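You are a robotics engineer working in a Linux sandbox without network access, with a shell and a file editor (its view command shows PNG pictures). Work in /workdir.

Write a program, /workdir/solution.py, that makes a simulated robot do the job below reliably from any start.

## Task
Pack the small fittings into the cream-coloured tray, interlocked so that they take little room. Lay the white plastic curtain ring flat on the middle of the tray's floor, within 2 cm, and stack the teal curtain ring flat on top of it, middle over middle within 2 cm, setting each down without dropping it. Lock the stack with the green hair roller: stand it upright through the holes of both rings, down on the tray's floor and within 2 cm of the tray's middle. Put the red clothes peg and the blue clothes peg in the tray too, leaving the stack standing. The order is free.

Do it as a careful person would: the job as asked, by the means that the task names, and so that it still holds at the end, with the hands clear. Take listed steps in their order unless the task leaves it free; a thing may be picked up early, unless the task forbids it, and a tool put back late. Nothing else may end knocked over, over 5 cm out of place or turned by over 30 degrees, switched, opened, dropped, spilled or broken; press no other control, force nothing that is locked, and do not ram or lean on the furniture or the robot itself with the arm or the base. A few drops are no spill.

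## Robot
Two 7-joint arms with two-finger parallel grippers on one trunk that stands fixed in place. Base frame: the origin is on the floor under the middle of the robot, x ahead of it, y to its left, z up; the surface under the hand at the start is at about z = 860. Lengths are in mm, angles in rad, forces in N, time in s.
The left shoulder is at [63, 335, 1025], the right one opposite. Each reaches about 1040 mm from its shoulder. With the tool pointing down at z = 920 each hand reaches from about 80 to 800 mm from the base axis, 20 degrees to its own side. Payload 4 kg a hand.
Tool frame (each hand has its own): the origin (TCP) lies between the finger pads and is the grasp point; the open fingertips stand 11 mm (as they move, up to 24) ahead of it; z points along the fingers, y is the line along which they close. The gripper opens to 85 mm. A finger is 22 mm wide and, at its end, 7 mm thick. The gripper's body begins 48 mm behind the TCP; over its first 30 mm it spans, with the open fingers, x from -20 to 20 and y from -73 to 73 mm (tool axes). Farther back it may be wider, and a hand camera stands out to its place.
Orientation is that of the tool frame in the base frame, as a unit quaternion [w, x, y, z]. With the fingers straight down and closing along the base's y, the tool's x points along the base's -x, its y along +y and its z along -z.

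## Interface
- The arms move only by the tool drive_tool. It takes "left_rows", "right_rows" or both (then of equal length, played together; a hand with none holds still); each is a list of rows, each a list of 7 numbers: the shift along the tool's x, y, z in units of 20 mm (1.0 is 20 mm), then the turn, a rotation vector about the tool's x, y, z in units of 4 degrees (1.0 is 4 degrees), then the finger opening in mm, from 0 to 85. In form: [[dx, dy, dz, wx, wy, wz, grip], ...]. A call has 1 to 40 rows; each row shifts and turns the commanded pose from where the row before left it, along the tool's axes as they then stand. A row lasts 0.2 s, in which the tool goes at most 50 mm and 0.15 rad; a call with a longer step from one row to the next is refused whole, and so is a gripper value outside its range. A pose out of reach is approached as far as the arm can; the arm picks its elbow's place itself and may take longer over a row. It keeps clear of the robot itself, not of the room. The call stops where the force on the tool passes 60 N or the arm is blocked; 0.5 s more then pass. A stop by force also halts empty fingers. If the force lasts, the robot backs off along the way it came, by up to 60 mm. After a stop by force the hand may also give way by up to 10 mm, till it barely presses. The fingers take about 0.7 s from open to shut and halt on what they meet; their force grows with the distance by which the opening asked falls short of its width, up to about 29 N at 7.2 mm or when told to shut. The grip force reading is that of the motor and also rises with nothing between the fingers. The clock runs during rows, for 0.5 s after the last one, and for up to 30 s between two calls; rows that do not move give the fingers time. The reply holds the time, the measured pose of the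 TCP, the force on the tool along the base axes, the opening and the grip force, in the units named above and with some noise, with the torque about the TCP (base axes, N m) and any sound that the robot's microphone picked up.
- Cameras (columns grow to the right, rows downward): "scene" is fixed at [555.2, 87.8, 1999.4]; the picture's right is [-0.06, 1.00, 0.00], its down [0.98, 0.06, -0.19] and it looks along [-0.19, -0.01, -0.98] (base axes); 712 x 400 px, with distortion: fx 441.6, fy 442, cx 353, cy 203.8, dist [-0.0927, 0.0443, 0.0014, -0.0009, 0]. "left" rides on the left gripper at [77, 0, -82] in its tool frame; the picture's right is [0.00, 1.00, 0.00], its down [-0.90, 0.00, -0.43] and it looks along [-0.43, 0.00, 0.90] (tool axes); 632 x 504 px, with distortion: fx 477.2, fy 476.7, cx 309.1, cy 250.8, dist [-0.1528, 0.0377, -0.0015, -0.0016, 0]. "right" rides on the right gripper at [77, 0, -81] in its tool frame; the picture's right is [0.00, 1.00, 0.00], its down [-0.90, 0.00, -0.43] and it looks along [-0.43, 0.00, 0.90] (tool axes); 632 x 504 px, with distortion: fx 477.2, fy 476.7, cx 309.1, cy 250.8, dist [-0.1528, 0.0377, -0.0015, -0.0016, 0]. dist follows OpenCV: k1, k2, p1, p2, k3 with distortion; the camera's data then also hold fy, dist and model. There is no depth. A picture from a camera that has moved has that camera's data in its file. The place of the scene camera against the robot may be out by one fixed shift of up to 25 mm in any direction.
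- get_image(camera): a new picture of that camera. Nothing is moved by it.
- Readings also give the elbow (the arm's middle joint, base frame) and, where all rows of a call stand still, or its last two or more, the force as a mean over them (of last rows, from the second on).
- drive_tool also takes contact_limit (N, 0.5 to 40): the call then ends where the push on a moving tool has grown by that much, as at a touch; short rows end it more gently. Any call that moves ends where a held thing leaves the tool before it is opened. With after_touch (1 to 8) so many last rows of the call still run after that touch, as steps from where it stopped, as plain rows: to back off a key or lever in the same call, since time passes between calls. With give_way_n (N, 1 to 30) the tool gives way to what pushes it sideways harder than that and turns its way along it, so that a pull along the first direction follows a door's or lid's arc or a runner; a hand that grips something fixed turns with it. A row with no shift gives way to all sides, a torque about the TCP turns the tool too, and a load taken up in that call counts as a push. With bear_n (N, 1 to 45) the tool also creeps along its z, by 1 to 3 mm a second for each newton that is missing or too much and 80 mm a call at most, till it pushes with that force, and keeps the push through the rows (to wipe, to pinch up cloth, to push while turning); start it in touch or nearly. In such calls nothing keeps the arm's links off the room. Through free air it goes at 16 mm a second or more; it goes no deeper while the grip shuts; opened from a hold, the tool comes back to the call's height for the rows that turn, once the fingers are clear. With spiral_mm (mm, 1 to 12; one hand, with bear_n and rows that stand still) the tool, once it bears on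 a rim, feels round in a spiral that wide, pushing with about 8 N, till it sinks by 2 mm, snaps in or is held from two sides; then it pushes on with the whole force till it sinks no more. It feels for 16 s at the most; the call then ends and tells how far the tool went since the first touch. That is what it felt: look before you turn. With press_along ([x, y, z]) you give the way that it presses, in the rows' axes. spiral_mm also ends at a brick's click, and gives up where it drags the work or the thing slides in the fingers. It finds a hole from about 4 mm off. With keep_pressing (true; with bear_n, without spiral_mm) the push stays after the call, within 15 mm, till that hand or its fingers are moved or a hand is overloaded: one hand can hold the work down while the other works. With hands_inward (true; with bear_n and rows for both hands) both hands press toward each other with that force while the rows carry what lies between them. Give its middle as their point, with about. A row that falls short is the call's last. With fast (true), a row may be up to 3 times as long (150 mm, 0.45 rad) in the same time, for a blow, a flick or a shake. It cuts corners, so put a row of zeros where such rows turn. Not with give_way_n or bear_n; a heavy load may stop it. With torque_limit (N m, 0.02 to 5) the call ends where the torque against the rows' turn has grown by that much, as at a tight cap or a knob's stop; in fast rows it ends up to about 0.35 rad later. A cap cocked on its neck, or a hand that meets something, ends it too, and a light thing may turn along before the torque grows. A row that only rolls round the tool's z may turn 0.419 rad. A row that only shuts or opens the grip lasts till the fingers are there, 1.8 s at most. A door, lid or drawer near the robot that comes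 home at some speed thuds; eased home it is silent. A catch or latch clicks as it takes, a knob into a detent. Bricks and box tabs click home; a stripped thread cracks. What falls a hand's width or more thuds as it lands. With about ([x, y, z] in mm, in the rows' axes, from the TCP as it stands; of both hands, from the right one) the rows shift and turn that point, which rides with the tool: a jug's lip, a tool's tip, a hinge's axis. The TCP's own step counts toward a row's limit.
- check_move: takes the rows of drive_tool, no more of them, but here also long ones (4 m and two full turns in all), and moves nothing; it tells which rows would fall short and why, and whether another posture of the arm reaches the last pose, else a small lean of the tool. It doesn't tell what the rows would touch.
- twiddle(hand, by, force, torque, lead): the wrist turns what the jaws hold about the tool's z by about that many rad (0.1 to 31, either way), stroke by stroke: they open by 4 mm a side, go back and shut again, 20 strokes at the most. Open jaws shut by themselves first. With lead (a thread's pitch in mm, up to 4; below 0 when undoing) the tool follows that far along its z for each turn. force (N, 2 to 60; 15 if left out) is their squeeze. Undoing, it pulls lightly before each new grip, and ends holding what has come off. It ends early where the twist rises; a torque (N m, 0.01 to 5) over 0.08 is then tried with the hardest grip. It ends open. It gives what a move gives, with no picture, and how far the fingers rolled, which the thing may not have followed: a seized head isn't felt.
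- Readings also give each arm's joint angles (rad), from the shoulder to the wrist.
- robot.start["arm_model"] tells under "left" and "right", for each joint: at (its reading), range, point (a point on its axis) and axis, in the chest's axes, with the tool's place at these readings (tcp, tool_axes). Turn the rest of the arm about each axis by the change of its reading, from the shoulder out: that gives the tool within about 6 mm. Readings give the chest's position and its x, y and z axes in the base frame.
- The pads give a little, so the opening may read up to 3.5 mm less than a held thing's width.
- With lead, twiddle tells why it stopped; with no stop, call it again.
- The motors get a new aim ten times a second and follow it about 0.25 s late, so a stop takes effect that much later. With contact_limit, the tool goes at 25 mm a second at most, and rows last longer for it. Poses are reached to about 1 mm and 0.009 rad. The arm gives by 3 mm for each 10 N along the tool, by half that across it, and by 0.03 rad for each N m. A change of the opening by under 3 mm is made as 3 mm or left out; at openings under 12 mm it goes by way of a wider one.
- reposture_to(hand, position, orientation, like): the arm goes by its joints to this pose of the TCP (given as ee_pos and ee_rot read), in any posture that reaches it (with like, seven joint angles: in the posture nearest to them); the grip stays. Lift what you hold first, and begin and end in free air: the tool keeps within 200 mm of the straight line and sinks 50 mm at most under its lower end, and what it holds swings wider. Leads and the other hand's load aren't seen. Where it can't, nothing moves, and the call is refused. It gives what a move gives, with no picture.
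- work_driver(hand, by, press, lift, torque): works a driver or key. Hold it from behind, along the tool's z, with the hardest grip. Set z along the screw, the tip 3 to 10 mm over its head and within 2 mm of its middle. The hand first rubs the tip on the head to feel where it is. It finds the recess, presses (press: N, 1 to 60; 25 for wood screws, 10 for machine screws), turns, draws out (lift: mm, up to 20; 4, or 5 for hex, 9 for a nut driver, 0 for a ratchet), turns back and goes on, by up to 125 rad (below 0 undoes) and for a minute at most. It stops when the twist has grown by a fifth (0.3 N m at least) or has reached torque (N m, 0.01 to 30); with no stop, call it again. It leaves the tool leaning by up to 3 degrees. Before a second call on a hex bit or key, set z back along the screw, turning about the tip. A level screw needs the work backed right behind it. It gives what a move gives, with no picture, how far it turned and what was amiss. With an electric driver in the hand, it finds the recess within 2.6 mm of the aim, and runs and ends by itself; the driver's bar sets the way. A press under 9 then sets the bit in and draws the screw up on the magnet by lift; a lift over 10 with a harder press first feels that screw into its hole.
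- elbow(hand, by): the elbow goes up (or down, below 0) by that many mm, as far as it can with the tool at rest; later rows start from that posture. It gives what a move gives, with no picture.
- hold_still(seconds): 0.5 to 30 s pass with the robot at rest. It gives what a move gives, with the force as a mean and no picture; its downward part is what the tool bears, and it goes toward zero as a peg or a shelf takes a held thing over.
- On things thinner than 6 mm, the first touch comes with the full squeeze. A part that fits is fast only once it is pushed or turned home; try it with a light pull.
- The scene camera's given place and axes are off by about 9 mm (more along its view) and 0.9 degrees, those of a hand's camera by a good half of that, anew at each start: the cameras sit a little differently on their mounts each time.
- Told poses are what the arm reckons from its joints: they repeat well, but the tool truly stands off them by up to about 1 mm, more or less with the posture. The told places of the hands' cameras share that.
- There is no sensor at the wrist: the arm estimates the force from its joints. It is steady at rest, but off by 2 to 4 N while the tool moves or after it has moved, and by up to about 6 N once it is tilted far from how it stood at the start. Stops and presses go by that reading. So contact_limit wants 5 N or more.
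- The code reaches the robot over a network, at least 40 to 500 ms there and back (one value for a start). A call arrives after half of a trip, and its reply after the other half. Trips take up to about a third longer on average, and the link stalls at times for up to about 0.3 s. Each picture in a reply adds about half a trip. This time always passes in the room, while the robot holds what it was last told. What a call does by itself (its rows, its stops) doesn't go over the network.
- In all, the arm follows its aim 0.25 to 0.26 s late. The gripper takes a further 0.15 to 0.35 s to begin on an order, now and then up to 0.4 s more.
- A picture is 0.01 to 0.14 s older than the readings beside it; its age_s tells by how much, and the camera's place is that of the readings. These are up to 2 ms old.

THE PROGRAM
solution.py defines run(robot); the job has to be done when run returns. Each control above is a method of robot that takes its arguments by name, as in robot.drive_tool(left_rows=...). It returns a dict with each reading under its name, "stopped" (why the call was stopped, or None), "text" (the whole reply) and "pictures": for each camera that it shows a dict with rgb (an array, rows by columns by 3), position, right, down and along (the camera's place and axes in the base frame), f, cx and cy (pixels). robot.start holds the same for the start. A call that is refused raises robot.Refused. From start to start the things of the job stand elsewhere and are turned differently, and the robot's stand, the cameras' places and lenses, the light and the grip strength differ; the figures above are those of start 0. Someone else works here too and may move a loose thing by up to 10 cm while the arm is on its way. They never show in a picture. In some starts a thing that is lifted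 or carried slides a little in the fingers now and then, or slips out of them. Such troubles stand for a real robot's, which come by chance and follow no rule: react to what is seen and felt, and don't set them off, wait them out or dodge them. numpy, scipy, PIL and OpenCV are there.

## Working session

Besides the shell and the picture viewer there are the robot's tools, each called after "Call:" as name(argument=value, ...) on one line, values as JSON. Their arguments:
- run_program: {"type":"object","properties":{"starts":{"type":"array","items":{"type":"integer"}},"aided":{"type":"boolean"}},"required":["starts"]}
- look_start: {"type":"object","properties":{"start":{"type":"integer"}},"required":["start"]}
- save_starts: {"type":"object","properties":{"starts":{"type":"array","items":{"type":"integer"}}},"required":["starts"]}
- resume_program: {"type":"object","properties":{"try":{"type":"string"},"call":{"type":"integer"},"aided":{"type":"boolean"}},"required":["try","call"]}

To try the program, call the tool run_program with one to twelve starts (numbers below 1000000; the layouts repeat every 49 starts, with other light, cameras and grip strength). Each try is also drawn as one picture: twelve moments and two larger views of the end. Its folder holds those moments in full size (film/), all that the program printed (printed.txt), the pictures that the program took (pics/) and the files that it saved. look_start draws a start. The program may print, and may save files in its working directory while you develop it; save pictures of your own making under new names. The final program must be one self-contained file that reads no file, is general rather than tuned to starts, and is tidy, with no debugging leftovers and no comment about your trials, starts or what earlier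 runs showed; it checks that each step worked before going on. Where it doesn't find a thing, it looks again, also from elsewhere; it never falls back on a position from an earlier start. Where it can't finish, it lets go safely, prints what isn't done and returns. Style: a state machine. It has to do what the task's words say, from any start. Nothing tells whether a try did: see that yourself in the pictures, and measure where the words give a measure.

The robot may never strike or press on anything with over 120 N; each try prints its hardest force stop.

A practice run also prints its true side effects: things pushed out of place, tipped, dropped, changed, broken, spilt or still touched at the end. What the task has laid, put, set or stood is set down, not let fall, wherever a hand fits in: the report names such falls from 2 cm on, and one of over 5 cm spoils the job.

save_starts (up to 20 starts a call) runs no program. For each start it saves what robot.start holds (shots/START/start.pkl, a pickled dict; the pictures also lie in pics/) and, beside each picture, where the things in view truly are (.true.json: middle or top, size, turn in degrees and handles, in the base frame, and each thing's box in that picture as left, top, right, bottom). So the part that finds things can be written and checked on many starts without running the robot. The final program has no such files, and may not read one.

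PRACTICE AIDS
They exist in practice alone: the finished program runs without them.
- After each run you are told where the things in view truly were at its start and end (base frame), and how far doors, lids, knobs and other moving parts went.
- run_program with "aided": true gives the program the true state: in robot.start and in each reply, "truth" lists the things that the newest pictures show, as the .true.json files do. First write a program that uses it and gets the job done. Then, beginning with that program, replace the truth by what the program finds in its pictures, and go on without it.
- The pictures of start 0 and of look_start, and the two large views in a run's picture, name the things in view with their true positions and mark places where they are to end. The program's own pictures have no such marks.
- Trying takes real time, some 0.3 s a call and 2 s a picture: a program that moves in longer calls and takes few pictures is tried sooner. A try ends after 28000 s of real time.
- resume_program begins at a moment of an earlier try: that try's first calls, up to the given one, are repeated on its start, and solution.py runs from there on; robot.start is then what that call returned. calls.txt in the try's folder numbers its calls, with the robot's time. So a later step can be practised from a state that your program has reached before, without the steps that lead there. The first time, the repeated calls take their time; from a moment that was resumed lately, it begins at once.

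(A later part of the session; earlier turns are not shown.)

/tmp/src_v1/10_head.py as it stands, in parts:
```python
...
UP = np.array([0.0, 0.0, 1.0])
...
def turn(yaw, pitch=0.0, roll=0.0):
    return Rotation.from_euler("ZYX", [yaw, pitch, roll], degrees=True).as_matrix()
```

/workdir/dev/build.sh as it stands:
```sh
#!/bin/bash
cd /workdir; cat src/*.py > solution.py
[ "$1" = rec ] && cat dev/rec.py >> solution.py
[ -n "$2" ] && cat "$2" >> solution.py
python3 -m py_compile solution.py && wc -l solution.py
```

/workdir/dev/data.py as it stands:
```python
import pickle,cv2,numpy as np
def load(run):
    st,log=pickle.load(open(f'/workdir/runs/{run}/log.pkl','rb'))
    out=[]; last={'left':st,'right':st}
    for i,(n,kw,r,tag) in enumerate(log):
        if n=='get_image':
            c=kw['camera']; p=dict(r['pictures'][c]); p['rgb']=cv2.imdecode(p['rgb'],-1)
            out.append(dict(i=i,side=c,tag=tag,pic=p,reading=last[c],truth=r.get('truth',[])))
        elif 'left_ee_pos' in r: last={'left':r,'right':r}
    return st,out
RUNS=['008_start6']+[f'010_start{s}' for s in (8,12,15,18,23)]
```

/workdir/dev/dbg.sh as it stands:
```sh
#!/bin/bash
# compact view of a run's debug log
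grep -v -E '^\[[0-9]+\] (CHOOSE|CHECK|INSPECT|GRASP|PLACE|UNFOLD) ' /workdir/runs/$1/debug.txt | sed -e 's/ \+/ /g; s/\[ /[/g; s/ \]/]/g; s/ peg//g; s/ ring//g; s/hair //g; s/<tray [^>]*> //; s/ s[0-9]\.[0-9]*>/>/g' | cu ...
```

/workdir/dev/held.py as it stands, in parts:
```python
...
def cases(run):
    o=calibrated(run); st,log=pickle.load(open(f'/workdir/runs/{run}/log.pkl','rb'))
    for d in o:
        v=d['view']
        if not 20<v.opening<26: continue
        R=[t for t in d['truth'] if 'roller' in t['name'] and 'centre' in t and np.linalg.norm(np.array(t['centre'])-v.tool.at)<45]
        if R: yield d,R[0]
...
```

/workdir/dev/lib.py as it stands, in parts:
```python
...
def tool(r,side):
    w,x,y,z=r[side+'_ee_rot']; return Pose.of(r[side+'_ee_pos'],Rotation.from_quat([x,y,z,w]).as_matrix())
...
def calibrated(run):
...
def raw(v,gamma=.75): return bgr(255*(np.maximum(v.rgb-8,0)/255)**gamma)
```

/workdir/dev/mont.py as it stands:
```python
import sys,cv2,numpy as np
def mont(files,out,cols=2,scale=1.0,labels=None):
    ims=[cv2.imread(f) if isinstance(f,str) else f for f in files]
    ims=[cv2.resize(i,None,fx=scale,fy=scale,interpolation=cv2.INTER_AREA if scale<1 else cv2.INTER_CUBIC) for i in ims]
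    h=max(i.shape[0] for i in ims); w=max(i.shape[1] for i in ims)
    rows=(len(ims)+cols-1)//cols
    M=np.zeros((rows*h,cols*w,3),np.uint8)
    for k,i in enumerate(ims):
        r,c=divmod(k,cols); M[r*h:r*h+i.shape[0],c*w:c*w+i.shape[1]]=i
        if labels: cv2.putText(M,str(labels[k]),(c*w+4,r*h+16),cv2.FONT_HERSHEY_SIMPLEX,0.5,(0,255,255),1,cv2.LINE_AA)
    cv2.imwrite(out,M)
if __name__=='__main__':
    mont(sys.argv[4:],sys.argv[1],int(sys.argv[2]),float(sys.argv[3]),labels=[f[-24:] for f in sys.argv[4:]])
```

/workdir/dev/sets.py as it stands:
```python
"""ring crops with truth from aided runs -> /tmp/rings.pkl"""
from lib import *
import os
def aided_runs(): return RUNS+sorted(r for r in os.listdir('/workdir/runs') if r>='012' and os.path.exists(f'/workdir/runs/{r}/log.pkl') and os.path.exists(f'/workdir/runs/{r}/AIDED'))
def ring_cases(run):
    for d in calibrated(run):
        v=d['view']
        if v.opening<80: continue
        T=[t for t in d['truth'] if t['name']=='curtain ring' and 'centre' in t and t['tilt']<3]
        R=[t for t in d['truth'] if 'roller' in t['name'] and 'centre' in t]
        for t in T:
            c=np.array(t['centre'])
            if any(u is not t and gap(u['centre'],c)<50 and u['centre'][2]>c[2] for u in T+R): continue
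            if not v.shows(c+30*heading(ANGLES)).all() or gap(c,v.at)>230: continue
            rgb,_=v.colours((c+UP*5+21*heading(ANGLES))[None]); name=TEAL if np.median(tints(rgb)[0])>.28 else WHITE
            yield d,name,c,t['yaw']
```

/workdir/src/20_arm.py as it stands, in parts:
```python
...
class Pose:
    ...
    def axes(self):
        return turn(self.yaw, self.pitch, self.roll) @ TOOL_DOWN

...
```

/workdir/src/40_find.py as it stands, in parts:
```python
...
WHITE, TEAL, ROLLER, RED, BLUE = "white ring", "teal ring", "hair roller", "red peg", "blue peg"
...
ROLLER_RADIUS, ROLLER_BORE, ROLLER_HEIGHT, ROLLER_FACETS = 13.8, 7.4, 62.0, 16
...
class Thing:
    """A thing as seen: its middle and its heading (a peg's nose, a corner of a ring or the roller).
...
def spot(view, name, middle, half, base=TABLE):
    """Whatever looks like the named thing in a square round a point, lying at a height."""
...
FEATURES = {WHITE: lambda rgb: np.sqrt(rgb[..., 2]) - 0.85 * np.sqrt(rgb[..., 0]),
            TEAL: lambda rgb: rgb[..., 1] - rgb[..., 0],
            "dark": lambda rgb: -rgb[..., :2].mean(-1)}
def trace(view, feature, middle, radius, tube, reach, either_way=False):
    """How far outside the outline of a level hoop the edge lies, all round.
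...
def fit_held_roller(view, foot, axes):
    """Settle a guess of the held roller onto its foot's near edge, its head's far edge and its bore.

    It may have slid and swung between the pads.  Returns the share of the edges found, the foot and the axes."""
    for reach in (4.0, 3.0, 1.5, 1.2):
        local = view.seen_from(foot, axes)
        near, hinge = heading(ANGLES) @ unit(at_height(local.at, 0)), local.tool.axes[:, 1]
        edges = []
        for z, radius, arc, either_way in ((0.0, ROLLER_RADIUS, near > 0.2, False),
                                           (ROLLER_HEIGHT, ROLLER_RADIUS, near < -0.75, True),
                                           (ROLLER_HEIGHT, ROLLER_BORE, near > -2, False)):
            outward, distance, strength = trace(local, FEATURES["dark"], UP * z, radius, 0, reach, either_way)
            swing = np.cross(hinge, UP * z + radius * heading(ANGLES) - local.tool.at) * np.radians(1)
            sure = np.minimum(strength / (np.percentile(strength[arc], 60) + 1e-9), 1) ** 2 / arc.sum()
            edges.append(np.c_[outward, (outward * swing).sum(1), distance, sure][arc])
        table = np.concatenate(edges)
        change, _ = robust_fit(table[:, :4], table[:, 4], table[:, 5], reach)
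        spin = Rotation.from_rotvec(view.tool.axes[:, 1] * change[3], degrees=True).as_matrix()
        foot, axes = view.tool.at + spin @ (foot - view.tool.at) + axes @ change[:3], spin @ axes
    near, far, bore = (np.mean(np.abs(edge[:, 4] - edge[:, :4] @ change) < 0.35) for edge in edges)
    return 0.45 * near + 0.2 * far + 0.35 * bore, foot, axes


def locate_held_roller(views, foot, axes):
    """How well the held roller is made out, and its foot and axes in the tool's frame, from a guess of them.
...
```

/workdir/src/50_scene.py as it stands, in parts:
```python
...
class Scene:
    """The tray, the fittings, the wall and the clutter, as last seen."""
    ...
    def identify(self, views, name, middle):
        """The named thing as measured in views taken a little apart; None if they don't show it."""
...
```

View /workdir/view/a.png

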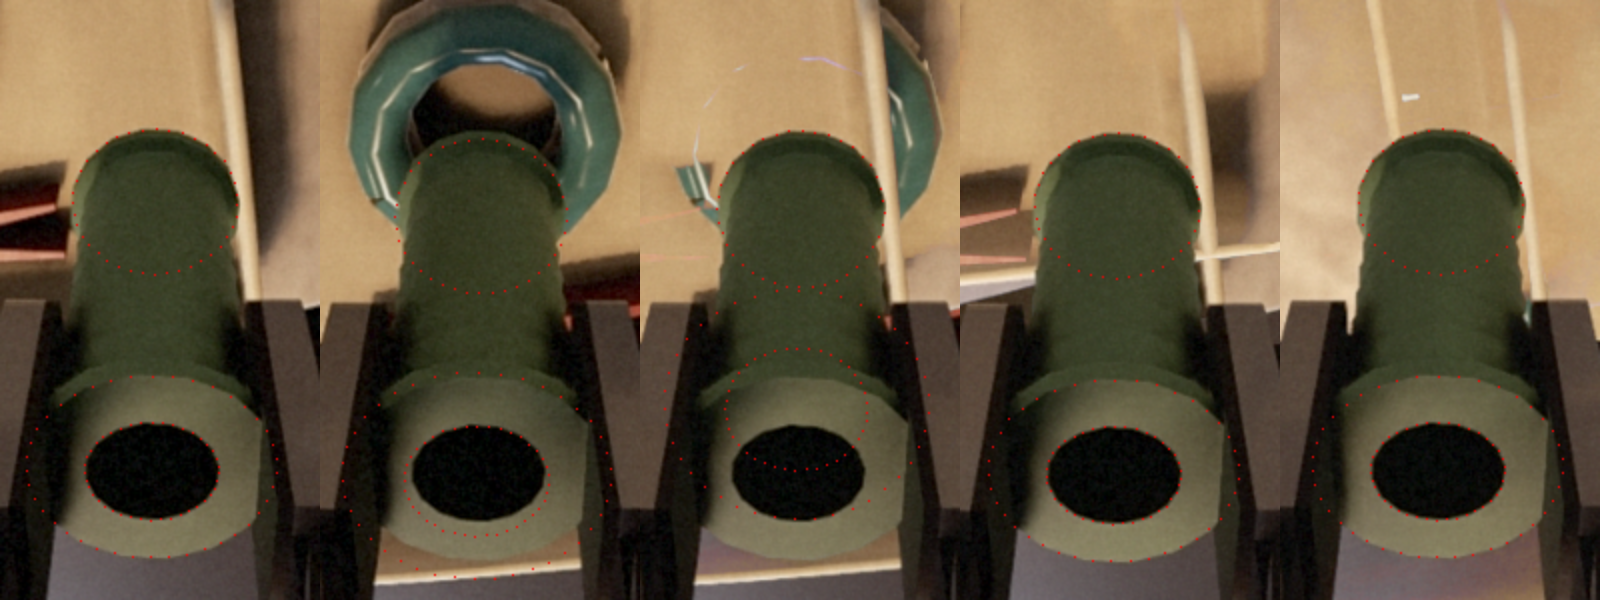

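```bash
cd /workdir && python3 - <<'E'
p='src/40_find.py'; s=open(p).read()
s=s.replace('''        for z, radius, arc, either_way in ((0.0, ROLLER_RADIUS, near > 0.2, False),
                                           (ROLLER_HEIGHT, ROLLER_RADIUS, near < -0.75, True),
                                           (ROLLER_HEIGHT, ROLLER_BORE, near > -2, False)):
            outward, distance, strength = trace(local, FEATURES["dark"], UP * z, radius, 0, reach, either_way)
''','''        for z, radius, arc, far in ((0.0, ROLLER_RADIUS, near > 0.2, False),
                                    (ROLLER_HEIGHT, ROLLER_RADIUS, near < -0.75, True),
                                    (ROLLER_HEIGHT, ROLLER_BORE, near > -2, False)):
            outward, distance, strength = trace(local, FEATURES["dark"], UP * z, radius, 0, reach, either_way=far)
''')
s=s.replace('''            edges.append(np.c_[outward, (outward * swing).sum(1), distance, sure][arc])
''','''            weight = 0.1 if far and reach > 2 else 1.0
            edges.append(np.c_[outward, (outward * swing).sum(1), distance, weight * sure][arc])
''')
s=s.replace('''    near, far, bore = (np.mean(np.abs(edge[:, 4] - edge[:, :4] @ change) < 0.35) for edge in edges)
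    return 0.45 * near + 0.2 * far + 0.35 * bore, foot, axes''','''    shares = [np.mean(np.abs(edge[:, 4] - edge[:, :4] @ change) < 0.35) for edge in edges]
    return np.dot((0.45, 0.2, 0.35), shares), foot, axes''')
open(p,'w').write(s)
E
cat > dev/t.py <<'E'
from held import *
for run,groups in (('013_start2',[(384,),(384,386),(430,),(476,),(384,386,430)]),('012_start0',[(230,),(230,238),(230,236,238),(307,315)]),('012_start12',[(553,),(553,555),(553,555,557),(559,553)]),('012_start25',[(220,),(222,),(220,222)]),('013_start3',[(275,)]),('013_start4',[(367,)]),('013_start16',[(310,),(355,)]),('013_start6',[(259,)])):
    C={d['i']:(d,t) for d,t in cases(run)}
    for g in groups:
        d,t=C[g[-1]]; tool=d['view'].tool; foot=(np.array(t['centre'])-31*UP-tool.at)@tool.axes
        s,f,a=locate_held_roller([C[i][0]['view'] for i in g],foot,tool.axes.T)
        print(run,g,f'{s:.2f}',(tool.axes@(f-foot))@turn(tool.yaw),f'{np.degrees(np.arccos((tool.axes@a)[2,2])):.1f}')
E
dev/py dev/t.py
```

```text
013_start2 (384,) 0.64 [-1.22  0.85 -0.14] 0.1
013_start2 (384, 386) 0.73 [-0.39  0.73  0.24] 0.2
013_start2 (430,) 0.69 [-0.08  0.4  -0.14] 0.1
013_start2 (476,) 0.84 [-0.7   0.68 -0.32] 0.0
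013_start2 (384, 386, 430) 0.81 [-0.26  0.37 -0.17] 0.0
012_start0 (230,) 1.00 [ 1.44 -1.01  0.35] 0.2
012_start0 (230, 238) 0.71 [ 2.11 -0.38  0.92] 8.4
012_start0 (230, 236, 238) 0.91 [ 1.72 -0.36  0.26] 0.4
012_start0 (307, 315) 0.93 [ 2.37 -0.7  -0.24] 0.3
012_start12 (553,) 0.72 [ 1.67  0.19 -0.28] 0.3
012_start12 (553, 555) 0.97 [0.98 0.6  0.14] 0.3
012_start12 (553, 555, 557) 0.95 [ 0.16  0.37 -0.19] 0.0
012_start12 (559, 553) 0.81 [ 2.23  0.31 -0.75] 0.3
012_start25 (220,) 0.89 [ 0.98  0.37 -0.2 ] 0.2
012_start25 (222,) 0.82 [ 0.58  0.29 -0.  ] 0.2
012_start25 (220, 222) 0.92 [0.57 0.28 0.02] 0.2
013_start3 (275,) 0.80 [ 0.81  0.24 -0.84] 0.2
013_start4 (367,) 0.87 [-0.09  1.34  0.73] 0.1
013_start16 (310,) 0.90 [ 1.42  0.88 -0.83] 0.3
013_start16 (355,) 0.90 [ 1.69  1.31 -0.98] 0.2
013_start6 (259,) 0.96 [-1.11  0.47  0.43] 0.2
```

```bash
cd /workdir && dev/build.sh rec
```

```text
1765 solution.py
```

Call:
run_program(starts=[4,7,13,22], aided=true)

```text
start 4: the program ran to its end; ended at 868 s after 471 calls; force stops 0; side effects: none; picture: runs/015_start4/film.png
truly, at the start (base frame, mm): curtain ring middle [579.0, 22.0, 866.0], turned -13.0 degrees; sorting tray top [398.0, -130.0, 864.0], turned 149.0 degrees; curtain ring middle [516.0, 493.0, 866.0], turned -61.0 degrees; hair roller middle [384.0, 529.0, 891.0], turned 144.0 degrees; clothes peg middle [441.0, -335.0, 866.0], turned 44.0 degrees; sorting tray middle [398.0, -130.0, 882.0], turned 149.0 degrees; clothes peg middle [261.0, -289.0, 866.0], turned -20.0 degrees; bath sponge middle [580.0, -200.0, 876.0]; peg jaw middle [437.0, -328.0, 866.0], turned to -0.0 degrees (shut 0.0, open 18.0); electric toothbrush middle [700.0, -80.0, 971.0], turned -90.0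 degrees; peg jaw middle [266.0, -282.0, 866.0], turned to -0.0 degrees (shut 0.0, open 18.0); rechargeable battery middle [630.0, 31.0, 885.0], turned -90.0 degrees; rechargeable battery middle [650.0, 63.0, 885.0], turned -90.0 degrees; rechargeable battery middle [630.0, 95.0, 885.0], turned -90.0 degrees; rechargeable battery middle [650.0, 127.0, 885.0], turned -90.0 degrees; wax tin middle [620.0, 300.0, 895.0], turned -90.0 degrees
truly, at the end (base frame, mm): curtain ring middle [398.0, -133.0, 870.0], turned -43.0 degrees; sorting tray top [399.0, -129.0, 864.0], turned 149.0 degrees; curtain ring middle [398.0, -133.0, 882.0], turned -163.0 degrees; hair roller middle [399.0, -132.0, 895.0], turned 77.0 degrees; clothes peg middle [368.0, -182.0, 870.0], turned -31.0 degrees; sorting tray middle [399.0, -129.0, 882.0], turned 149.0 degrees; clothes peg middle [427.0, -88.0, 870.0], turned -33.0 degrees; peg jaw middle [374.0, -176.0, 870.0], turned to -0.0 degrees (shut 0.0, open 18.0); teal gel nail stand middle [580.0, 500.0, 873.0], turned -90.0 degrees; nail polish bottle middle [610.0, 400.0, 896.0], turned -70.0 degrees; wax tin middle [620.0, 300.0, 895.0], turned -90.0 degrees
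truly, parts that move: peg jaw turns from 0 (shut) to 18 (open) degrees: -0 at the start, -0 to -0 on the way, -0 at the end; peg jaw turns from 0 (shut) to 18 (open) degrees: -0 at the start, -0 to -0 on the way, -0 at the end; wax warmer dial turns from 0 (shut) to 240 (open) degrees: 0 at the start, 0 to 0 on the way, 0 at the end; water flosser switch turns from 0 (shut) to 20 (open) degrees: -0 at the start, -0 to -0 on the way, -0 at the end; peg jaw turns from 0 (shut) to 18 (open) degrees: -0 at the start, -0 to -0 on the way, -0 at the end; peg jaw turns from 0 (shut) to 18 (open) degrees: -0 at the start, -0 to -0 on the way, -0 at the end; peg jaw turns from 0 (shut) to 18 (open) degrees: -0 at the start, -0 to -0 on the way, -0 at the end; peg jaw turns from 0 (shut) to 18 (open) degrees: -0 at the start, -0 to -0 on the way, -0 at the end
grasp, red peg: the grip reads 0.0 mm
Not done: blue peg

start 7: the program ran to its end; ended at 524 s after 305 calls; force stops 0; side effects: none; picture: runs/015_start7/film.png
truly, at the start (base frame, mm): curtain ring middle [492.0, -188.0, 866.0], turned -148.0 degrees; sorting tray top [366.0, 213.0, 864.0], turned 87.0 degrees; curtain ring middle [265.0, 357.0, 866.0], turned 84.0 degrees; hair roller middle [464.0, 410.0, 891.0], turned -14.0 degrees; clothes peg middle [314.0, -380.0, 866.0], turned 117.0 degrees; sorting tray middle [366.0, 213.0, 882.0], turned 87.0 degrees; clothes peg middle [390.0, -39.0, 866.0], turned 168.0 degrees; peg jaw middle [386.0, -46.0, 866.0], turned to -0.0 degrees (shut 0.0, open 18.0); wax tin middle [620.0, 300.0, 895.0], turned -90.0 degrees; rechargeable battery middle [557.0, 74.0, 885.0], turned -90.0 degrees; nail polish bottle middle [610.0, 400.0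, 896.0], turned -70.0 degrees; rechargeable battery middle [577.0, 170.0, 885.0], turned -90.0 degrees; electric toothbrush middle [700.0, -80.0, 971.0], turned -90.0 degrees; bath sponge middle [580.0, -200.0, 876.0]; rechargeable battery middle [557.0, 138.0, 885.0], turned -90.0 degrees; rechargeable battery middle [577.0, 106.0, 885.0], turned -90.0 degrees
truly, at the end (base frame, mm): curtain ring middle [366.0, 211.0, 870.0], turned -139.0 degrees; sorting tray top [366.0, 213.0, 864.0], turned 87.0 degrees; curtain ring middle [366.0, 211.0, 882.0], turned 41.0 degrees; hair roller middle [366.0, 211.0, 895.0], turned -79.0 degrees; clothes peg middle [304.0, 218.0, 870.0], turned -91.0 degrees; sorting tray middle [366.0, 213.0, 882.0], turned 87.0 degrees; clothes peg middle [417.0, 210.0, 870.0], turned -93.0 degrees; peg jaw middle [312.0, 216.0, 870.0], turned to -0.0 degrees (shut 0.0, open 18.0); peg jaw middle [425.0, 208.0, 870.0], turned to -0.0 degrees (shut 0.0, open 18.0); teal gel nail stand middle [580.0, 500.0, 873.0], turned -90.0 degrees; nail polish bottle middle [610.0, 400.0, 896.0], turned -70.0 degrees; wax tin middle [620.0, 300.0, 895.0], turned -90.0 degrees
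truly, parts that move: peg jaw turns from 0 (shut) to 18 (open) degrees: -0 at the start, -0 to -0 on the way, -0 at the end; peg jaw turns from 0 (shut) to 18 (open) degrees: -0 at the start, -0 to -0 on the way, -0 at the end; peg jaw turns from 0 (shut) to 18 (open) degrees: -0 at the start, -0 to -0 on the way, -0 at the end; wax warmer dial turns from 0 (shut) to 240 (open) degrees: 0 at the start, 0 to 0 on the way, 0 at the end; water flosser switch turns from 0 (shut) to 20 (open) degrees: -0 at the start, -0 to -0 on the way, -0 at the end; peg jaw turns from 0 (shut) to 18 (open) degrees: -0 at the start, -0 to -0 on the way, -0 at the end; peg jaw turns from 0 (shut) to 18 (open) degrees: -0 at the start, -0 to -0 on the way, -0 at the end; peg jaw turns from 0 (shut) to 18 (open) degrees: -0 at the start, -0 to -0 on the way, -0 at the end
grasp, teal ring: the fingers met something on the way down
Done: the stack is locked and both pegs are in the tray.

start 13: the program ran to its end; ended at 432 s after 266 calls; force stops 0; side effects: none; picture: runs/015_start13/film.png
truly, at the start (base frame, mm): curtain ring middle [474.0, -473.0, 866.0], turned 175.0 degrees; sorting tray top [364.0, -103.0, 864.0], turned -60.0 degrees; curtain ring middle [469.0, 308.0, 866.0], turned -4.0 degrees; hair roller middle [465.0, 150.0, 891.0], turned -40.0 degrees; clothes peg middle [325.0, -474.0, 866.0], turned 117.0 degrees; sorting tray middle [364.0, -103.0, 882.0], turned -60.0 degrees; clothes peg middle [274.0, -333.0, 866.0], turned 17.0 degrees; peg jaw middle [274.0, -325.0, 866.0], turned to -0.0 degrees (shut 0.0, open 18.0); peg jaw middle [317.0, -476.0, 866.0], turned to -0.0 degrees (shut 0.0, open 18.0); bath sponge middle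 [580.0, -300.0, 876.0]; rechargeable battery middle [630.0, -172.0, 885.0], turned -90.0 degrees; electric toothbrush middle [700.0, -180.0, 971.0], turned -90.0 degrees; rechargeable battery middle [630.0, -108.0, 885.0], turned -90.0 degrees; rechargeable battery middle [650.0, -140.0, 885.0], turned -90.0 degrees; rechargeable battery middle [650.0, -76.0, 885.0], turned -90.0 degrees; wax tin middle [620.0, 200.0, 895.0], turned -90.0 degrees
truly, at the end (base frame, mm): curtain ring middle [364.0, -102.0, 870.0], turned -179.0 degrees; sorting tray top [363.0, -102.0, 864.0], turned -60.0 degrees; curtain ring middle [364.0, -102.0, 882.0], turned -59.0 degrees; hair roller middle [364.0, -102.0, 895.0], turned -59.0 degrees; clothes peg middle [416.0, -74.0, 870.0], turned 122.0 degrees; sorting tray middle [363.0, -102.0, 882.0], turned -60.0 degrees; clothes peg middle [317.0, -127.0, 870.0], turned 120.0 degrees; peg jaw middle [309.0, -129.0, 870.0], turned to -0.0 degrees (shut 0.0, open 18.0); teal gel nail stand middle [580.0, 400.0, 873.0], turned -90.0 degrees; bath sponge middle [580.0, -300.0, 876.0]; nail polish bottle middle [610.0, 300.0, 896.0], turned -70.0 degrees; peg jaw middle [408.0, -76.0, 870.0], turned to -0.0 degrees (shut 0.0, open 18.0)
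truly, parts that move: peg jaw turns from 0 (shut) to 18 (open) degrees: -0 at the start, -0 to -0 on the way, -0 at the end; peg jaw turns from 0 (shut) to 18 (open) degrees: -0 at the start, -0 to -0 on the way, -0 at the end; peg jaw turns from 0 (shut) to 18 (open) degrees: -0 at the start, -0 to -0 on the way, -0 at the end; wax warmer dial turns from 0 (shut) to 240 (open) degrees: 0 at the start, 0 to 0 on the way, 0 at the end; water flosser switch turns from 0 (shut) to 20 (open) degrees: -0 at the start, -0 to -0 on the way, -0 at the end; peg jaw turns from 0 (shut) to 18 (open) degrees: -0 at the start, -0 to -0 on the way, -0 at the end; peg jaw turns from 0 (shut) to 18 (open) degrees: -0 at the start, -0 to -0 on the way, -0 at the end; peg jaw turns from 0 (shut) to 18 (open) degrees: -0 at the start, -0 to -0 on the way, -0 at the end
Done: the stack is locked and both pegs are in the tray.

start 22: the program ran to its end; ended at 501 s after 303 calls; force stops 0; side effects: none; picture: runs/015_start22/film.png
truly, at the start (base frame, mm): curtain ring middle [263.0, -336.0, 866.0], turned 77.0 degrees; sorting tray top [364.0, 90.0, 864.0], turned -56.0 degrees; curtain ring middle [331.0, 498.0, 866.0], turned 60.0 degrees; hair roller middle [457.0, 461.0, 891.0], turned 54.0 degrees; clothes peg middle [273.0, -74.0, 866.0], turned 34.0 degrees; sorting tray middle [364.0, 90.0, 882.0], turned -56.0 degrees; clothes peg middle [361.0, -253.0, 866.0], turned -9.0 degrees; bath sponge middle [530.0, -200.0, 876.0]; electric toothbrush middle [650.0, -80.0, 971.0], turned -90.0 degrees; peg jaw middle [365.0, -246.0, 866.0], turned to -0.0 degrees (shut 0.0, open 18.0); rechargeable battery middle [518.0, 74.0, 885.0], turned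 -90.0 degrees; peg jaw middle [271.0, -66.0, 866.0], turned to -0.0 degrees (shut 0.0, open 18.0); rechargeable battery middle [538.0, 106.0, 885.0], turned -90.0 degrees; rechargeable battery middle [518.0, 138.0, 885.0], turned -90.0 degrees; wax tin middle [570.0, 300.0, 895.0], turned -90.0 degrees; rechargeable battery middle [538.0, 170.0, 885.0], turned -90.0 degrees
truly, at the end (base frame, mm): curtain ring middle [364.0, 91.0, 870.0], turned -179.0 degrees; sorting tray top [364.0, 90.0, 864.0], turned -56.0 degrees; curtain ring middle [365.0, 91.0, 882.0], turned 1.0 degrees; hair roller middle [365.0, 92.0, 895.0], turned 2.0 degrees; clothes peg middle [414.0, 123.0, 870.0], turned 124.0 degrees; sorting tray middle [364.0, 90.0, 882.0], turned -56.0 degrees; clothes peg middle [316.0, 55.0, 870.0], turned -56.0 degrees; teal gel nail stand middle [530.0, 500.0, 873.0], turned -90.0 degrees; nail polish bottle middle [560.0, 400.0, 896.0], turned -70.0 degrees; wax tin middle [570.0, 300.0, 895.0], turned -90.0 degrees; peg jaw middle [406.0, 120.0, 870.0], turned to -0.0 degrees (shut 0.0, open 18.0); bath sponge middle [530.0, -200.0, 876.0]; glass cloth middle [602.0, -432.0, 863.0], its own corners [[484.0, -326.0, 863.0], [494.0, -543.0, 863.0], [713.0, -534.0, 863.0], [704.0, -317.0, 863.0]], 100% lying open; nail polish bottle middle [620.0, 420.0, 896.0], turned -90.0 degrees; rechargeable battery middle [538.0, 170.0, 885.0], turned -90.0 degrees; peg jaw middle [324.0, 58.0, 870.0], turned to -0.0 degrees (shut 0.0, open 18.0)
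truly, parts that move: peg jaw turns from 0 (shut) to 18 (open) degrees: -0 at the start, -0 to -0 on the way, -0 at the end; peg jaw turns from 0 (shut) to 18 (open) degrees: -0 at the start, -0 to -0 on the way, -0 at the end; peg jaw turns from 0 (shut) to 18 (open) degrees: -0 at the start, -0 to -0 on the way, -0 at the end; wax warmer dial turns from 0 (shut) to 240 (open) degrees: 0 at the start, 0 to 0 on the way, 0 at the end; water flosser switch turns from 0 (shut) to 20 (open) degrees: -0 at the start, -0 to -0 on the way, -0 at the end; nail lamp start button slides from 0 (shut) to 3 (open) mm: -0 at the start, -0 to -0 on the way, -0 at the end; battery charger switch turns from 0 (shut) to 20 (open) degrees: 0 at the start, 0 to 0 on the way, 0 at the end; peg jaw turns from 0 (shut) to 18 (open) degrees: -0 at the start, -0 to -0 on the way, -0 at the end
Done: the stack is locked and both pegs are in the tray.
```

```bash
cd /workdir && for r in runs/015_*; do touch $r/AIDED; done; dev/dbg.sh 015_start4 230
```

```text
[3] elbow 683.42 0.65
[5] elbow 654.32 0.15
[8] elbow 10.43 0.30
[9] elbow 22.17 0.07
[10] SURVEY None
[10] elbow 649.97 0.04
[12] elbow 683.74 0.04
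[14] elbow 677.62 0.23
[16] elbow 668.01 0.38
[19] elbow 646.86 0.22
[22] elbow 674.73 0.40
[23] elbow 667.37 0.32
[24] elbow 12.75 0.09
[26] elbow 5.82 0.09
[28] elbow 7.15 0.28
[30] elbow 51.47 0.33
[33] elbow 64.83 0.23
[36] elbow 11.24 0.38
[37] elbow 16.64 0.31
[38] wall -589.00 <teal [516.7 493.5 866.] y0> <blue [260.7 -286.5 867.] y340> <white [579.3 24.5 866.] y0> <red [438.4 -334.2 867.] y44> <roller [382.7 529.5 891.] y0>
[39] elbow 9.58 0.37
[40] elbow 86.90 0.39
[46] tray 
[47] elbow 29.81 0.15
[48] elbow 30.14 0.05
[56] grasp <red [437.5 -334.9 867.] y44> ([446.9 -325.9 887.3] y-136 p0 r0) o30 room19
[60] width 0.00
[62] trouble the grip reads 0.0 mm
[62] RECOVER red
[63] elbow 11.61 0.45
[64] elbow 86.61 0.39
[70] tray 
[71] elbow 40.74 0.24
[72] elbow 49.40 0.17
[79] elbow 14.51 0.13
[80] elbow 14.40 0.10
[88] grasp <red [354.5 -313.6 867.] y26> ([366.2 -307.9 887.3] y-154 p0 r0) o30 room25
[92] width 12.30
[93] placing <red [368.3 -178.8 870.] y329> ([379.3 -185.5 891.4] y149 p0 r0) o22 room5
[94] elbow 15.26 0.05
[95] elbow 40.24 0.04
[100] set down 0.70 12.30
[103] elbow 32.93 0.09
[104] elbow 80.61 0.10
[110] tray <red [369.7 -181.5 870.] y329> 
[111] elbow 8.33 0.13
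[112] elbow -0.33 0.14
[120] grasp <blue [261.2 -286.2 867.] y340> ([273.4 -290.7 887.3] y160 p0 r0) o30 room41
[124] width 12.30
[125] placing <blue [427. -84. 870.] y329> ([438.5 -91.1 891.2] y149 p0 r0) o22 room5
[126] elbow 19.20 0.11
[127] elbow 161.78 0.06
[132] set down 0.70 12.30
[135] elbow 79.95 0.08
[136] elbow 80.51 0.08
[142] tray <blue [427.2 -85.5 870.] y326> <red [369.6 -181.6 870.] y328> 
[143] elbow 10.60 0.37
[144] elbow 15.12 0.34
[146] elbow 660.05 0.44
[147] elbow 650.99 0.46
[155] grasp <white [578. 22.3 866.] y347> ([578. 22.3 883.3] y47 p0 r0) o64 room11
[159] width 46.80
[160] placing <white [397.6 -131.9 870.] y320> ([397.1 -132.1 887.6] y20 p0 r0) o56 room12
[162] elbow 594.05 0.23
[163] elbow 585.22 0.25
[168] set down 0.00 46.80
[172] elbow 632.43 0.39
[173] elbow 651.58 0.13
[175] elbow 9.65 0.38
[176] elbow 86.03 0.39
[182] tray <blue [428.6 -87.7 870.] y328> <white [398.9 -133.9 870.] y320> <red [370.1 -181.4 870.] y329> 
[183] elbow 9.75 0.37
[184] elbow 15.66 0.32
[186] elbow 683.55 0.10
[187] elbow 842.64 0.06
[195] grasp <teal [515. 493. 866.] y299> ([515. 493. 883.3] y179 p0 r0) o64 room23
[199] width 46.80
[200] placing <teal [398.9 -133.9 882.] y560> ([398.8 -134.5 900.2] y80 p0 r0) o56 room23
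[202] elbow 561.82 0.30
[203] elbow 559.41 0.01
[206] aim [-1.8 1.6 0.] -0.46
[211] set down -0.10 46.80
[215] elbow 631.79 0.32
[216] elbow 646.71 0.07
[218] elbow 9.86 0.40
[219] elbow 86.92 0.41
[225] tray <teal [397.6 -133.4 882.] y197> <blue [428.7 -87.6 870.] y327> <white [397.1 -132.3 870.] y320> <red [370. -181.3 870.] y329> 
[225] SQUARE roller
[229] pinch 47.20 [0.7 -0.4 -0.4] 8.71
[235] pinch 46.80 [0.8 -0.2 -0.7] 16.45
[241] pinch 46.80 [0.7 -0.5 -1.7] 2.61
[245] elbow 39.52 0.20
[246] elbow 39.45 0.21
[252] tray <teal [399.4 -135.6 882.] y196> <blue [430.7 -86.2 870.] y327> <white [397.4 -132.8 870.] y197> <red [370.9 -181.3 870.] y329> 
[253] elbow 0.29 0.50
[254] elbow 11.91 0.43
[256] elbow 684.59 0.08
[257] elbow 723.33 0.08
[265] grasp <roller [382.9 529.1 891.] y9> ([382.9 529.1 923.9] y129 p0 r0) o42 room17
[269] width 26.80
[273] grasp <roller [382. 528.4 891.] y22> ([382. 528.4 923.9] y142 p0 r0) o42 room17
[277] width 24.40
[278] INSERT roller
[278] placing <roller [399.4 -135.6 895.] y316> ([399.3 -135.8 927.5] y76 p0 r0) o33 room43
[280] elbow 574.53 0.36
[281] elbow 573.60 0.10
[284] aim [-2.7 2.8 0.] 0.61
[284] held 0.85 [1.1 1.6 -0.7]
[286] aim [0.3 0.1 0.] -0.26
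[286] held 0.92 [0.8 1.2 -0.7]
[291] try [0. 0.] [0.5 0.5 0.6]
[295] elbow 632.54 0.32
[296] elbow 646.73 0.07
[298] elbow 7.18 0.28
[299] elbow 87.87 0.19
[305] tray <teal [398.5 -135.2 882.] y196> <white [397.4 -132.8 870.] y197> <red [370.7 -180.8 870.] y329> <roller [399. -133.9 895.] y325> 
[306] elbow 95.24 0.21
[307] elbow 100.00 0.19
[313] SURVEY blue
[315] elbow 0.25 0.18
[316] elbow 25.35 0.01
[318] elbow 676.90 0.29
[321] elbow 675.62 0.39
[324] elbow 670.32 0.16
[327] elbow 691.57 0.16
[330] elbow 654.59 0.44
[333] elbow 655.46 0.43
[334] elbow 671.33 0.37
[336] elbow -1.55 0.77
[338] elbow 2.47 0.41
[340] elbow 3.61 0.47
[342] elbow 121.36 0.16
[345] elbow 46.59 0.44
[348] elbow 10.65 0.36
[349] elbow 15.28 0.33
[350] wall -589.00 <teal [398.5 -135.2 882.] y196> <blue [427.9 -93.2 867.] y328> <white [397.4 -132.8 870.] y197> <red [370.7 -180.8 870.] y329> <roller [399. -133.9 895.] y325>
[351] elbow 9.70 0.38
[352] elbow 88.04 0.39
[358] tray <teal [398.6 -135. 882.] y197> <white [397.4 -132.8 870.] y197> <red [370.6 -180.6 870.] y328> <roller [398.9 -134.2 895.] y323> 
[360] elbow 27.68 0.12
[361] elbow 27.17 0.14
[367] SURVEY blue
[368] elbow 8.72 0.40
[369] elbow 14.53 0.36
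[370] elbow 670.92 0.39
[372] elbow 675.77 0.40
[375] elbow 678.17 0.20
[377] elbow 669.18 0.41
[380] elbow 649.63 0.26
[383] elbow 672.81 0.42
[384] elbow 667.70 0.33
[385] elbow 6.38 0.45
[387] elbow 11.59 0.46
[390] elbow 3.58 0.22
[392] elbow 48.94 0.39
[395] elbow 63.74 0.24
[398] elbow 10.45 0.35
[399] elbow 16.43 0.30
[400] wall -589.00 <teal [398.6 -135. 882.] y197> <blue [429.3 -88.3 867.] y328> <white [397.4 -132.8 870.] y197> <red [370.6 -180.6 870.] y328> <roller [398.9 -134.2 895.] y323>
[401] elbow 9.55 0.36
[402] elbow 89.68 0.37
[408] tray <teal [399.1 -134.1 882.] y197> <white [397.4 -132.8 870.] y197> <red [370.8 -180.9 870.] y329> <roller [399.2 -133.7 895.] y327> 
[409] elbow 33.45 0.47
[410] elbow 32.34 0.44
[416] SURVEY blue
[418] elbow 10.23 0.32
[419] elbow 16.22 0.31
[421] elbow 676.94 0.27
[424] elbow 677.03 0.40
[427] elbow 669.50 0.19
[430] elbow 691.38 0.15
[433] elbow 654.86 0.43
[436] elbow 655.42 0.43
[437] elbow 671.10 0.37
[438] elbow 8.21 0.90
[440] elbow 8.53 0.36
[442] elbow 9.23 0.24
[444] elbow 104.61 0.29
[447] elbow 46.38 0.43
[450] elbow 10.56 0.40
[451] elbow 13.97 0.37
[452] wall -589.00 <teal [399.1 -134.1 882.] y197> <blue [428.3 -81.8 867.] y327> <white [397.4 -132.8 870.] y197> <red [370.8 -180.9 870.] y329> <roller [399.2 -133.7 895.] y327>
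[453] elbow 9.79 0.39
[454] elbow 88.49 0.40
[460] tray <teal [398.4 -135.6 882.] y197> <white [397.4 -132.8 870.] y197> <red [370.6 -180.8 870.] y328> <roller [398.7 -134.7 895.] y334> 
[461] elbow 90.83 0.13
[462] elbow 93.87 0.00
[468] FINISH blue
[469] elbow 10.29 0.36
[470] elbow 15.55 0.32
```

View /workdir/runs/015_start4/film.png

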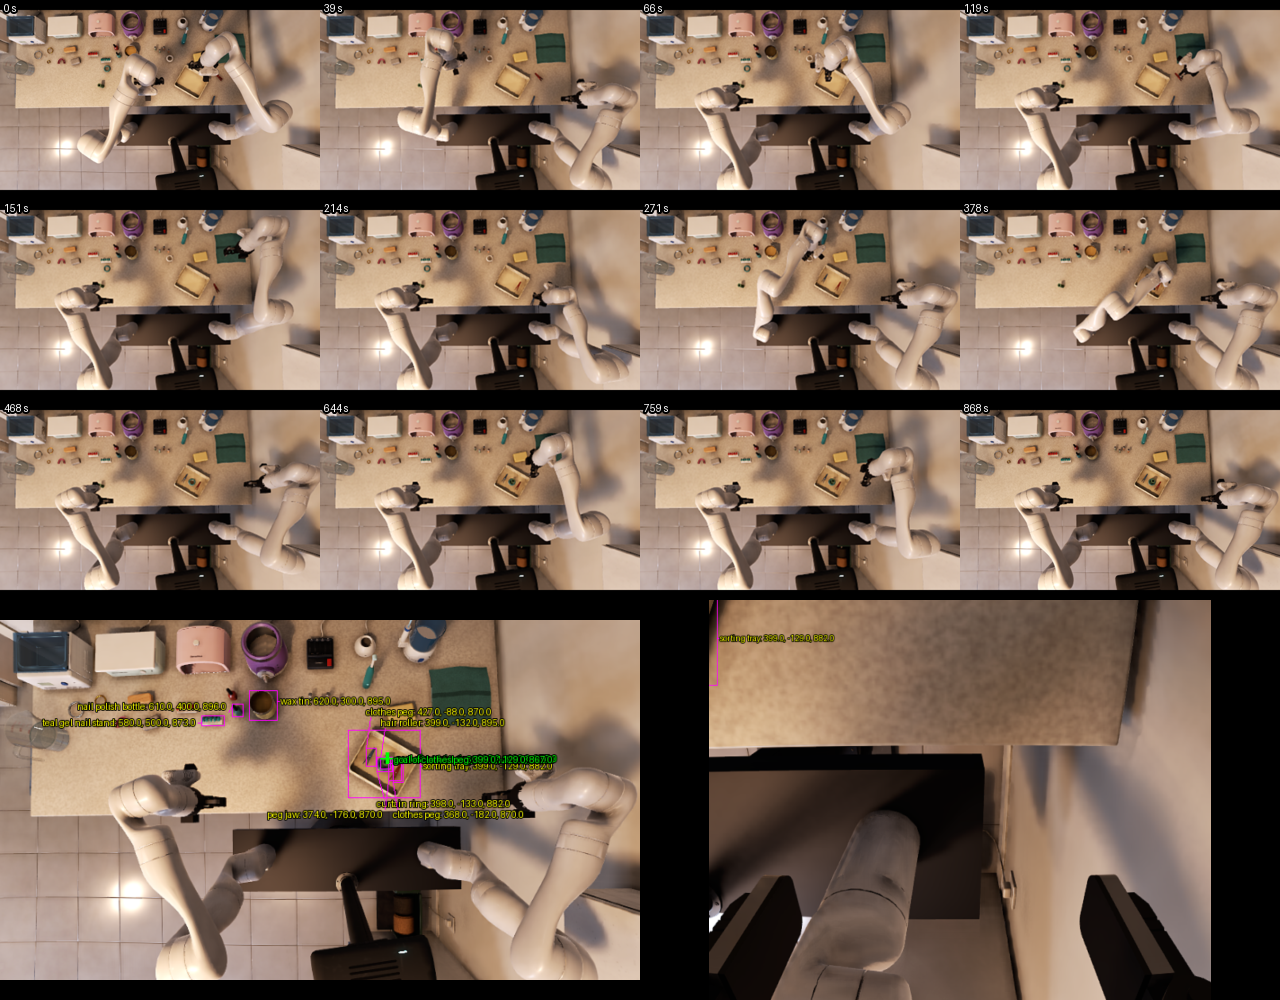

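```bash
cd /workdir && sed -i 's/grep -v -E .*) .* \/workdir/grep -v -E '"'"'^\\[[0-9]+\\] (CHOOSE|CHECK|INSPECT|GRASP|PLACE|UNFOLD|elbow) '"'"' \/workdir/' dev/dbg.sh && cat dev/dbg.sh && cat > dev/shots.py <<'E'
"""raw views: shots.py RUN i j k ..."""
from lib import *
run=sys.argv[1]; want=list(map(int,sys.argv[2:]))
o=calibrated(run)
ims=[cv2.putText(cv2.resize(raw(d['view']),(506,403)),f"{d['i']} {d['side']}",(4,16),0,.6,(0,255,0),2) for w in want for d in [min(o,key=lambda d:abs(d['i']-w))]]
ims+=[ims[0]*0]*(-len(ims)%3)
cv2.imwrite('view/a.png',np.vstack([np.hstack(ims[k:k+3]) for k in range(0,len(ims),3)]))
E
dev/py dev/shots.py 015_start4 300 302 304 308 310 312
```

```text
#!/bin/bash
# compact view of a run's debug log
grep -v -E '^\[[0-9]+\] (CHOOSE|CHECK|INSPECT|GRASP|PLACE|UNFOLD|elbow) ' /workdir/runs/$1/debug.txt | sed -e 's/ \+/ /g; s/\[ /[/g; s/ \]/]/g; s/ peg//g; s/ ring//g; s/hair //g; s/<tray [^>]*> //; s/ s[0-9]\.[0-9]*>/>/g' | cut -c1-${2:-200}
```

View /workdir/view/a.png

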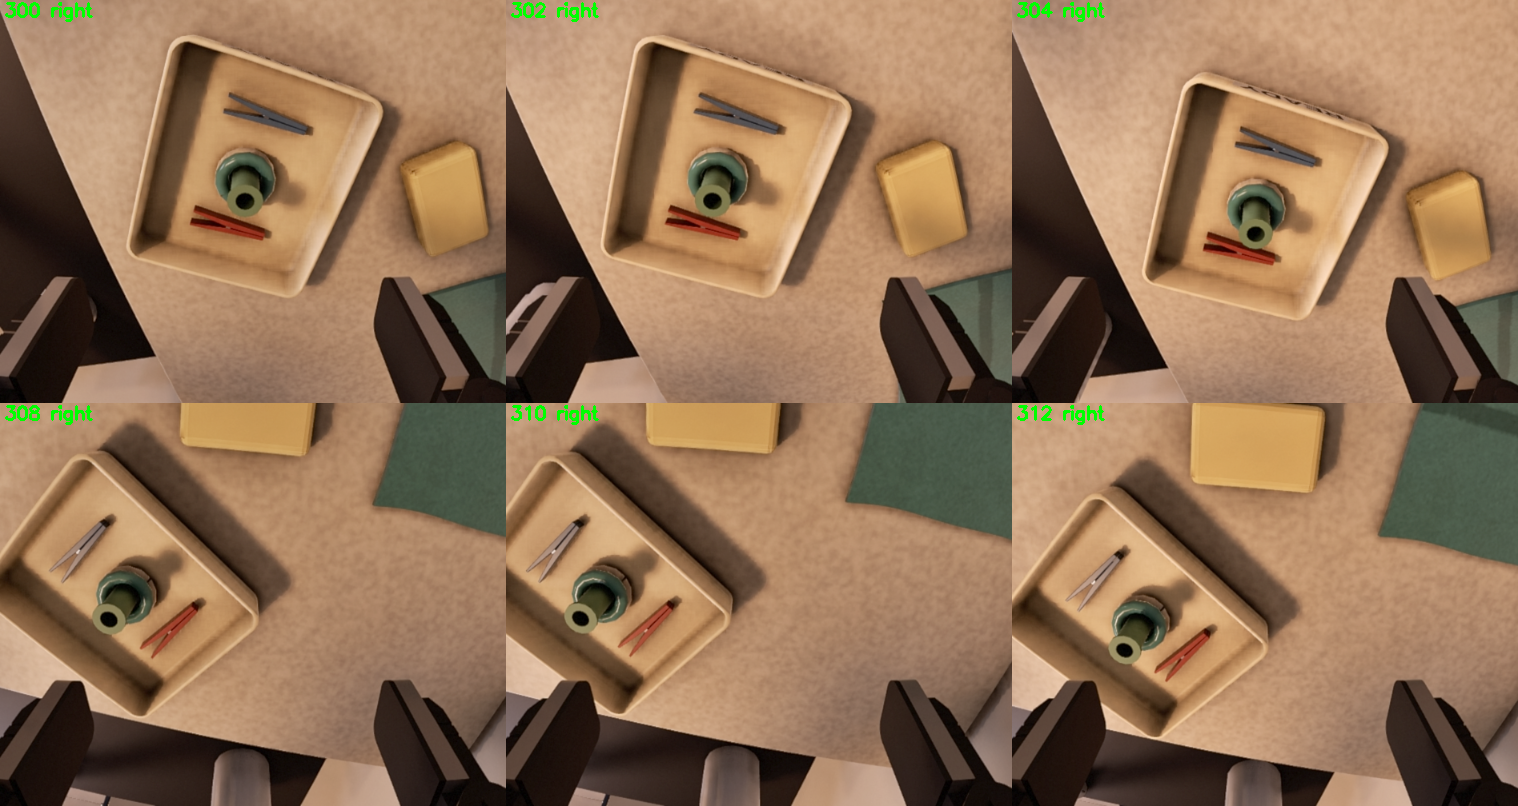

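```bash
cd /workdir && cat > dev/t.py <<'E'
from lib import *
o={d['i']:d for d in calibrated('015_start4')}
sc=Scene(); sc.tray=Thing('tray',np.array([399,-130,864.]),149); sc.wall=-589
for g in ((247,249,251),(300,302,304),(308,310,312)):
    V=[o[i]['view'] for i in g]
    for v in V: print([(t.at,round(t.yaw),round(t.score,2)) for t in spot(v,BLUE,sc.tray.at,170,864)])
    print(sc.identify(V,BLUE,sc.tray.at))
E
dev/py dev/t.py; grep -n "^\[305\]\|^\[252\]" runs/015_start4/debug.txt
```

```text
[(array([430.75, -85.91, 871.  ]), 327, np.float64(1.12))]
[(array([430.39, -86.27, 871.  ]), 327, np.float64(1.1))]
[(array([431.03, -86.25, 871.  ]), 327, np.float64(1.13))]
Thing(name='blue peg', at=array([430.72, -86.15, 871.  ]), yaw=np.float64(326.92093459352094), score=np.float64(1.1261865945575176), fallen=False, exact=False)
[(array([ 442.69, -233.12,  871.  ]), 249, np.float64(1.18)), (array([429.39, -86.92, 871.  ]), 328, np.float64(1.1)), (array([ 496.45, -142.64,  871.  ]), 58, np.float64(0.83))]
[(array([428.93, -87.12, 871.  ]), 328, np.float64(1.09)), (array([ 441.11, -231.25,  871.  ]), 246, np.float64(1.04)), (array([ 494.13, -142.46,  871.  ]), 57, np.float64(0.87))]
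[(array([ 442.86, -234.48,  871.  ]), 249, np.float64(1.14)), (array([429.1 , -87.37, 871.  ]), 328, np.float64(1.1)), (array([ 497.08, -146.23,  871.  ]), 59, np.float64(0.87))]
Thing(name='blue peg', at=array([ 442.22, -232.95,  871.  ]), yaw=np.float64(248.83329456996105), score=np.float64(1.1829870819665422), fallen=False, exact=False)
[(array([427.21, -84.67, 871.  ]), 327, np.float64(1.04))]
[(array([427.43, -84.16, 871.  ]), 327, np.float64(1.03))]
[(array([426.79, -84.43, 871.  ]), 327, np.float64(1.05))]
Thing(name='blue peg', at=array([427.14, -84.42, 871.  ]), yaw=np.float64(327.37766731237286), score=np.float64(1.0458309869613251), fallen=False, exact=False)
122:[252] tray <tray [ 398.4 -130.2  864. ] y149 s1.00> <teal ring [ 399.4 -135.6  882. ] y196 s0.59> <blue peg [430.7 -86.2 870. ] y327 s1.13> <white ring [ 397.4 -132.8  870. ] y197 s0.55> <red peg [ 370.9 -181.3  870. ] y329 s1.17> 
123:[252] CHOOSE hair roller
124:[252] INSPECT hair roller
149:[305] tray <tray [ 398.8 -130.1  864. ] y149 s1.00> <teal ring [ 398.5 -135.2  882. ] y196 s0.59> <white ring [ 397.4 -132.8  870. ] y197 s0.55> <red peg [ 370.7 -180.8  870. ] y329 s1.15> <hair roller [ 399.  -133.9  895. ] y325 s2.51> 
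150:[305] CHOOSE hair roller
151:[305] INSPECT blue peg
```

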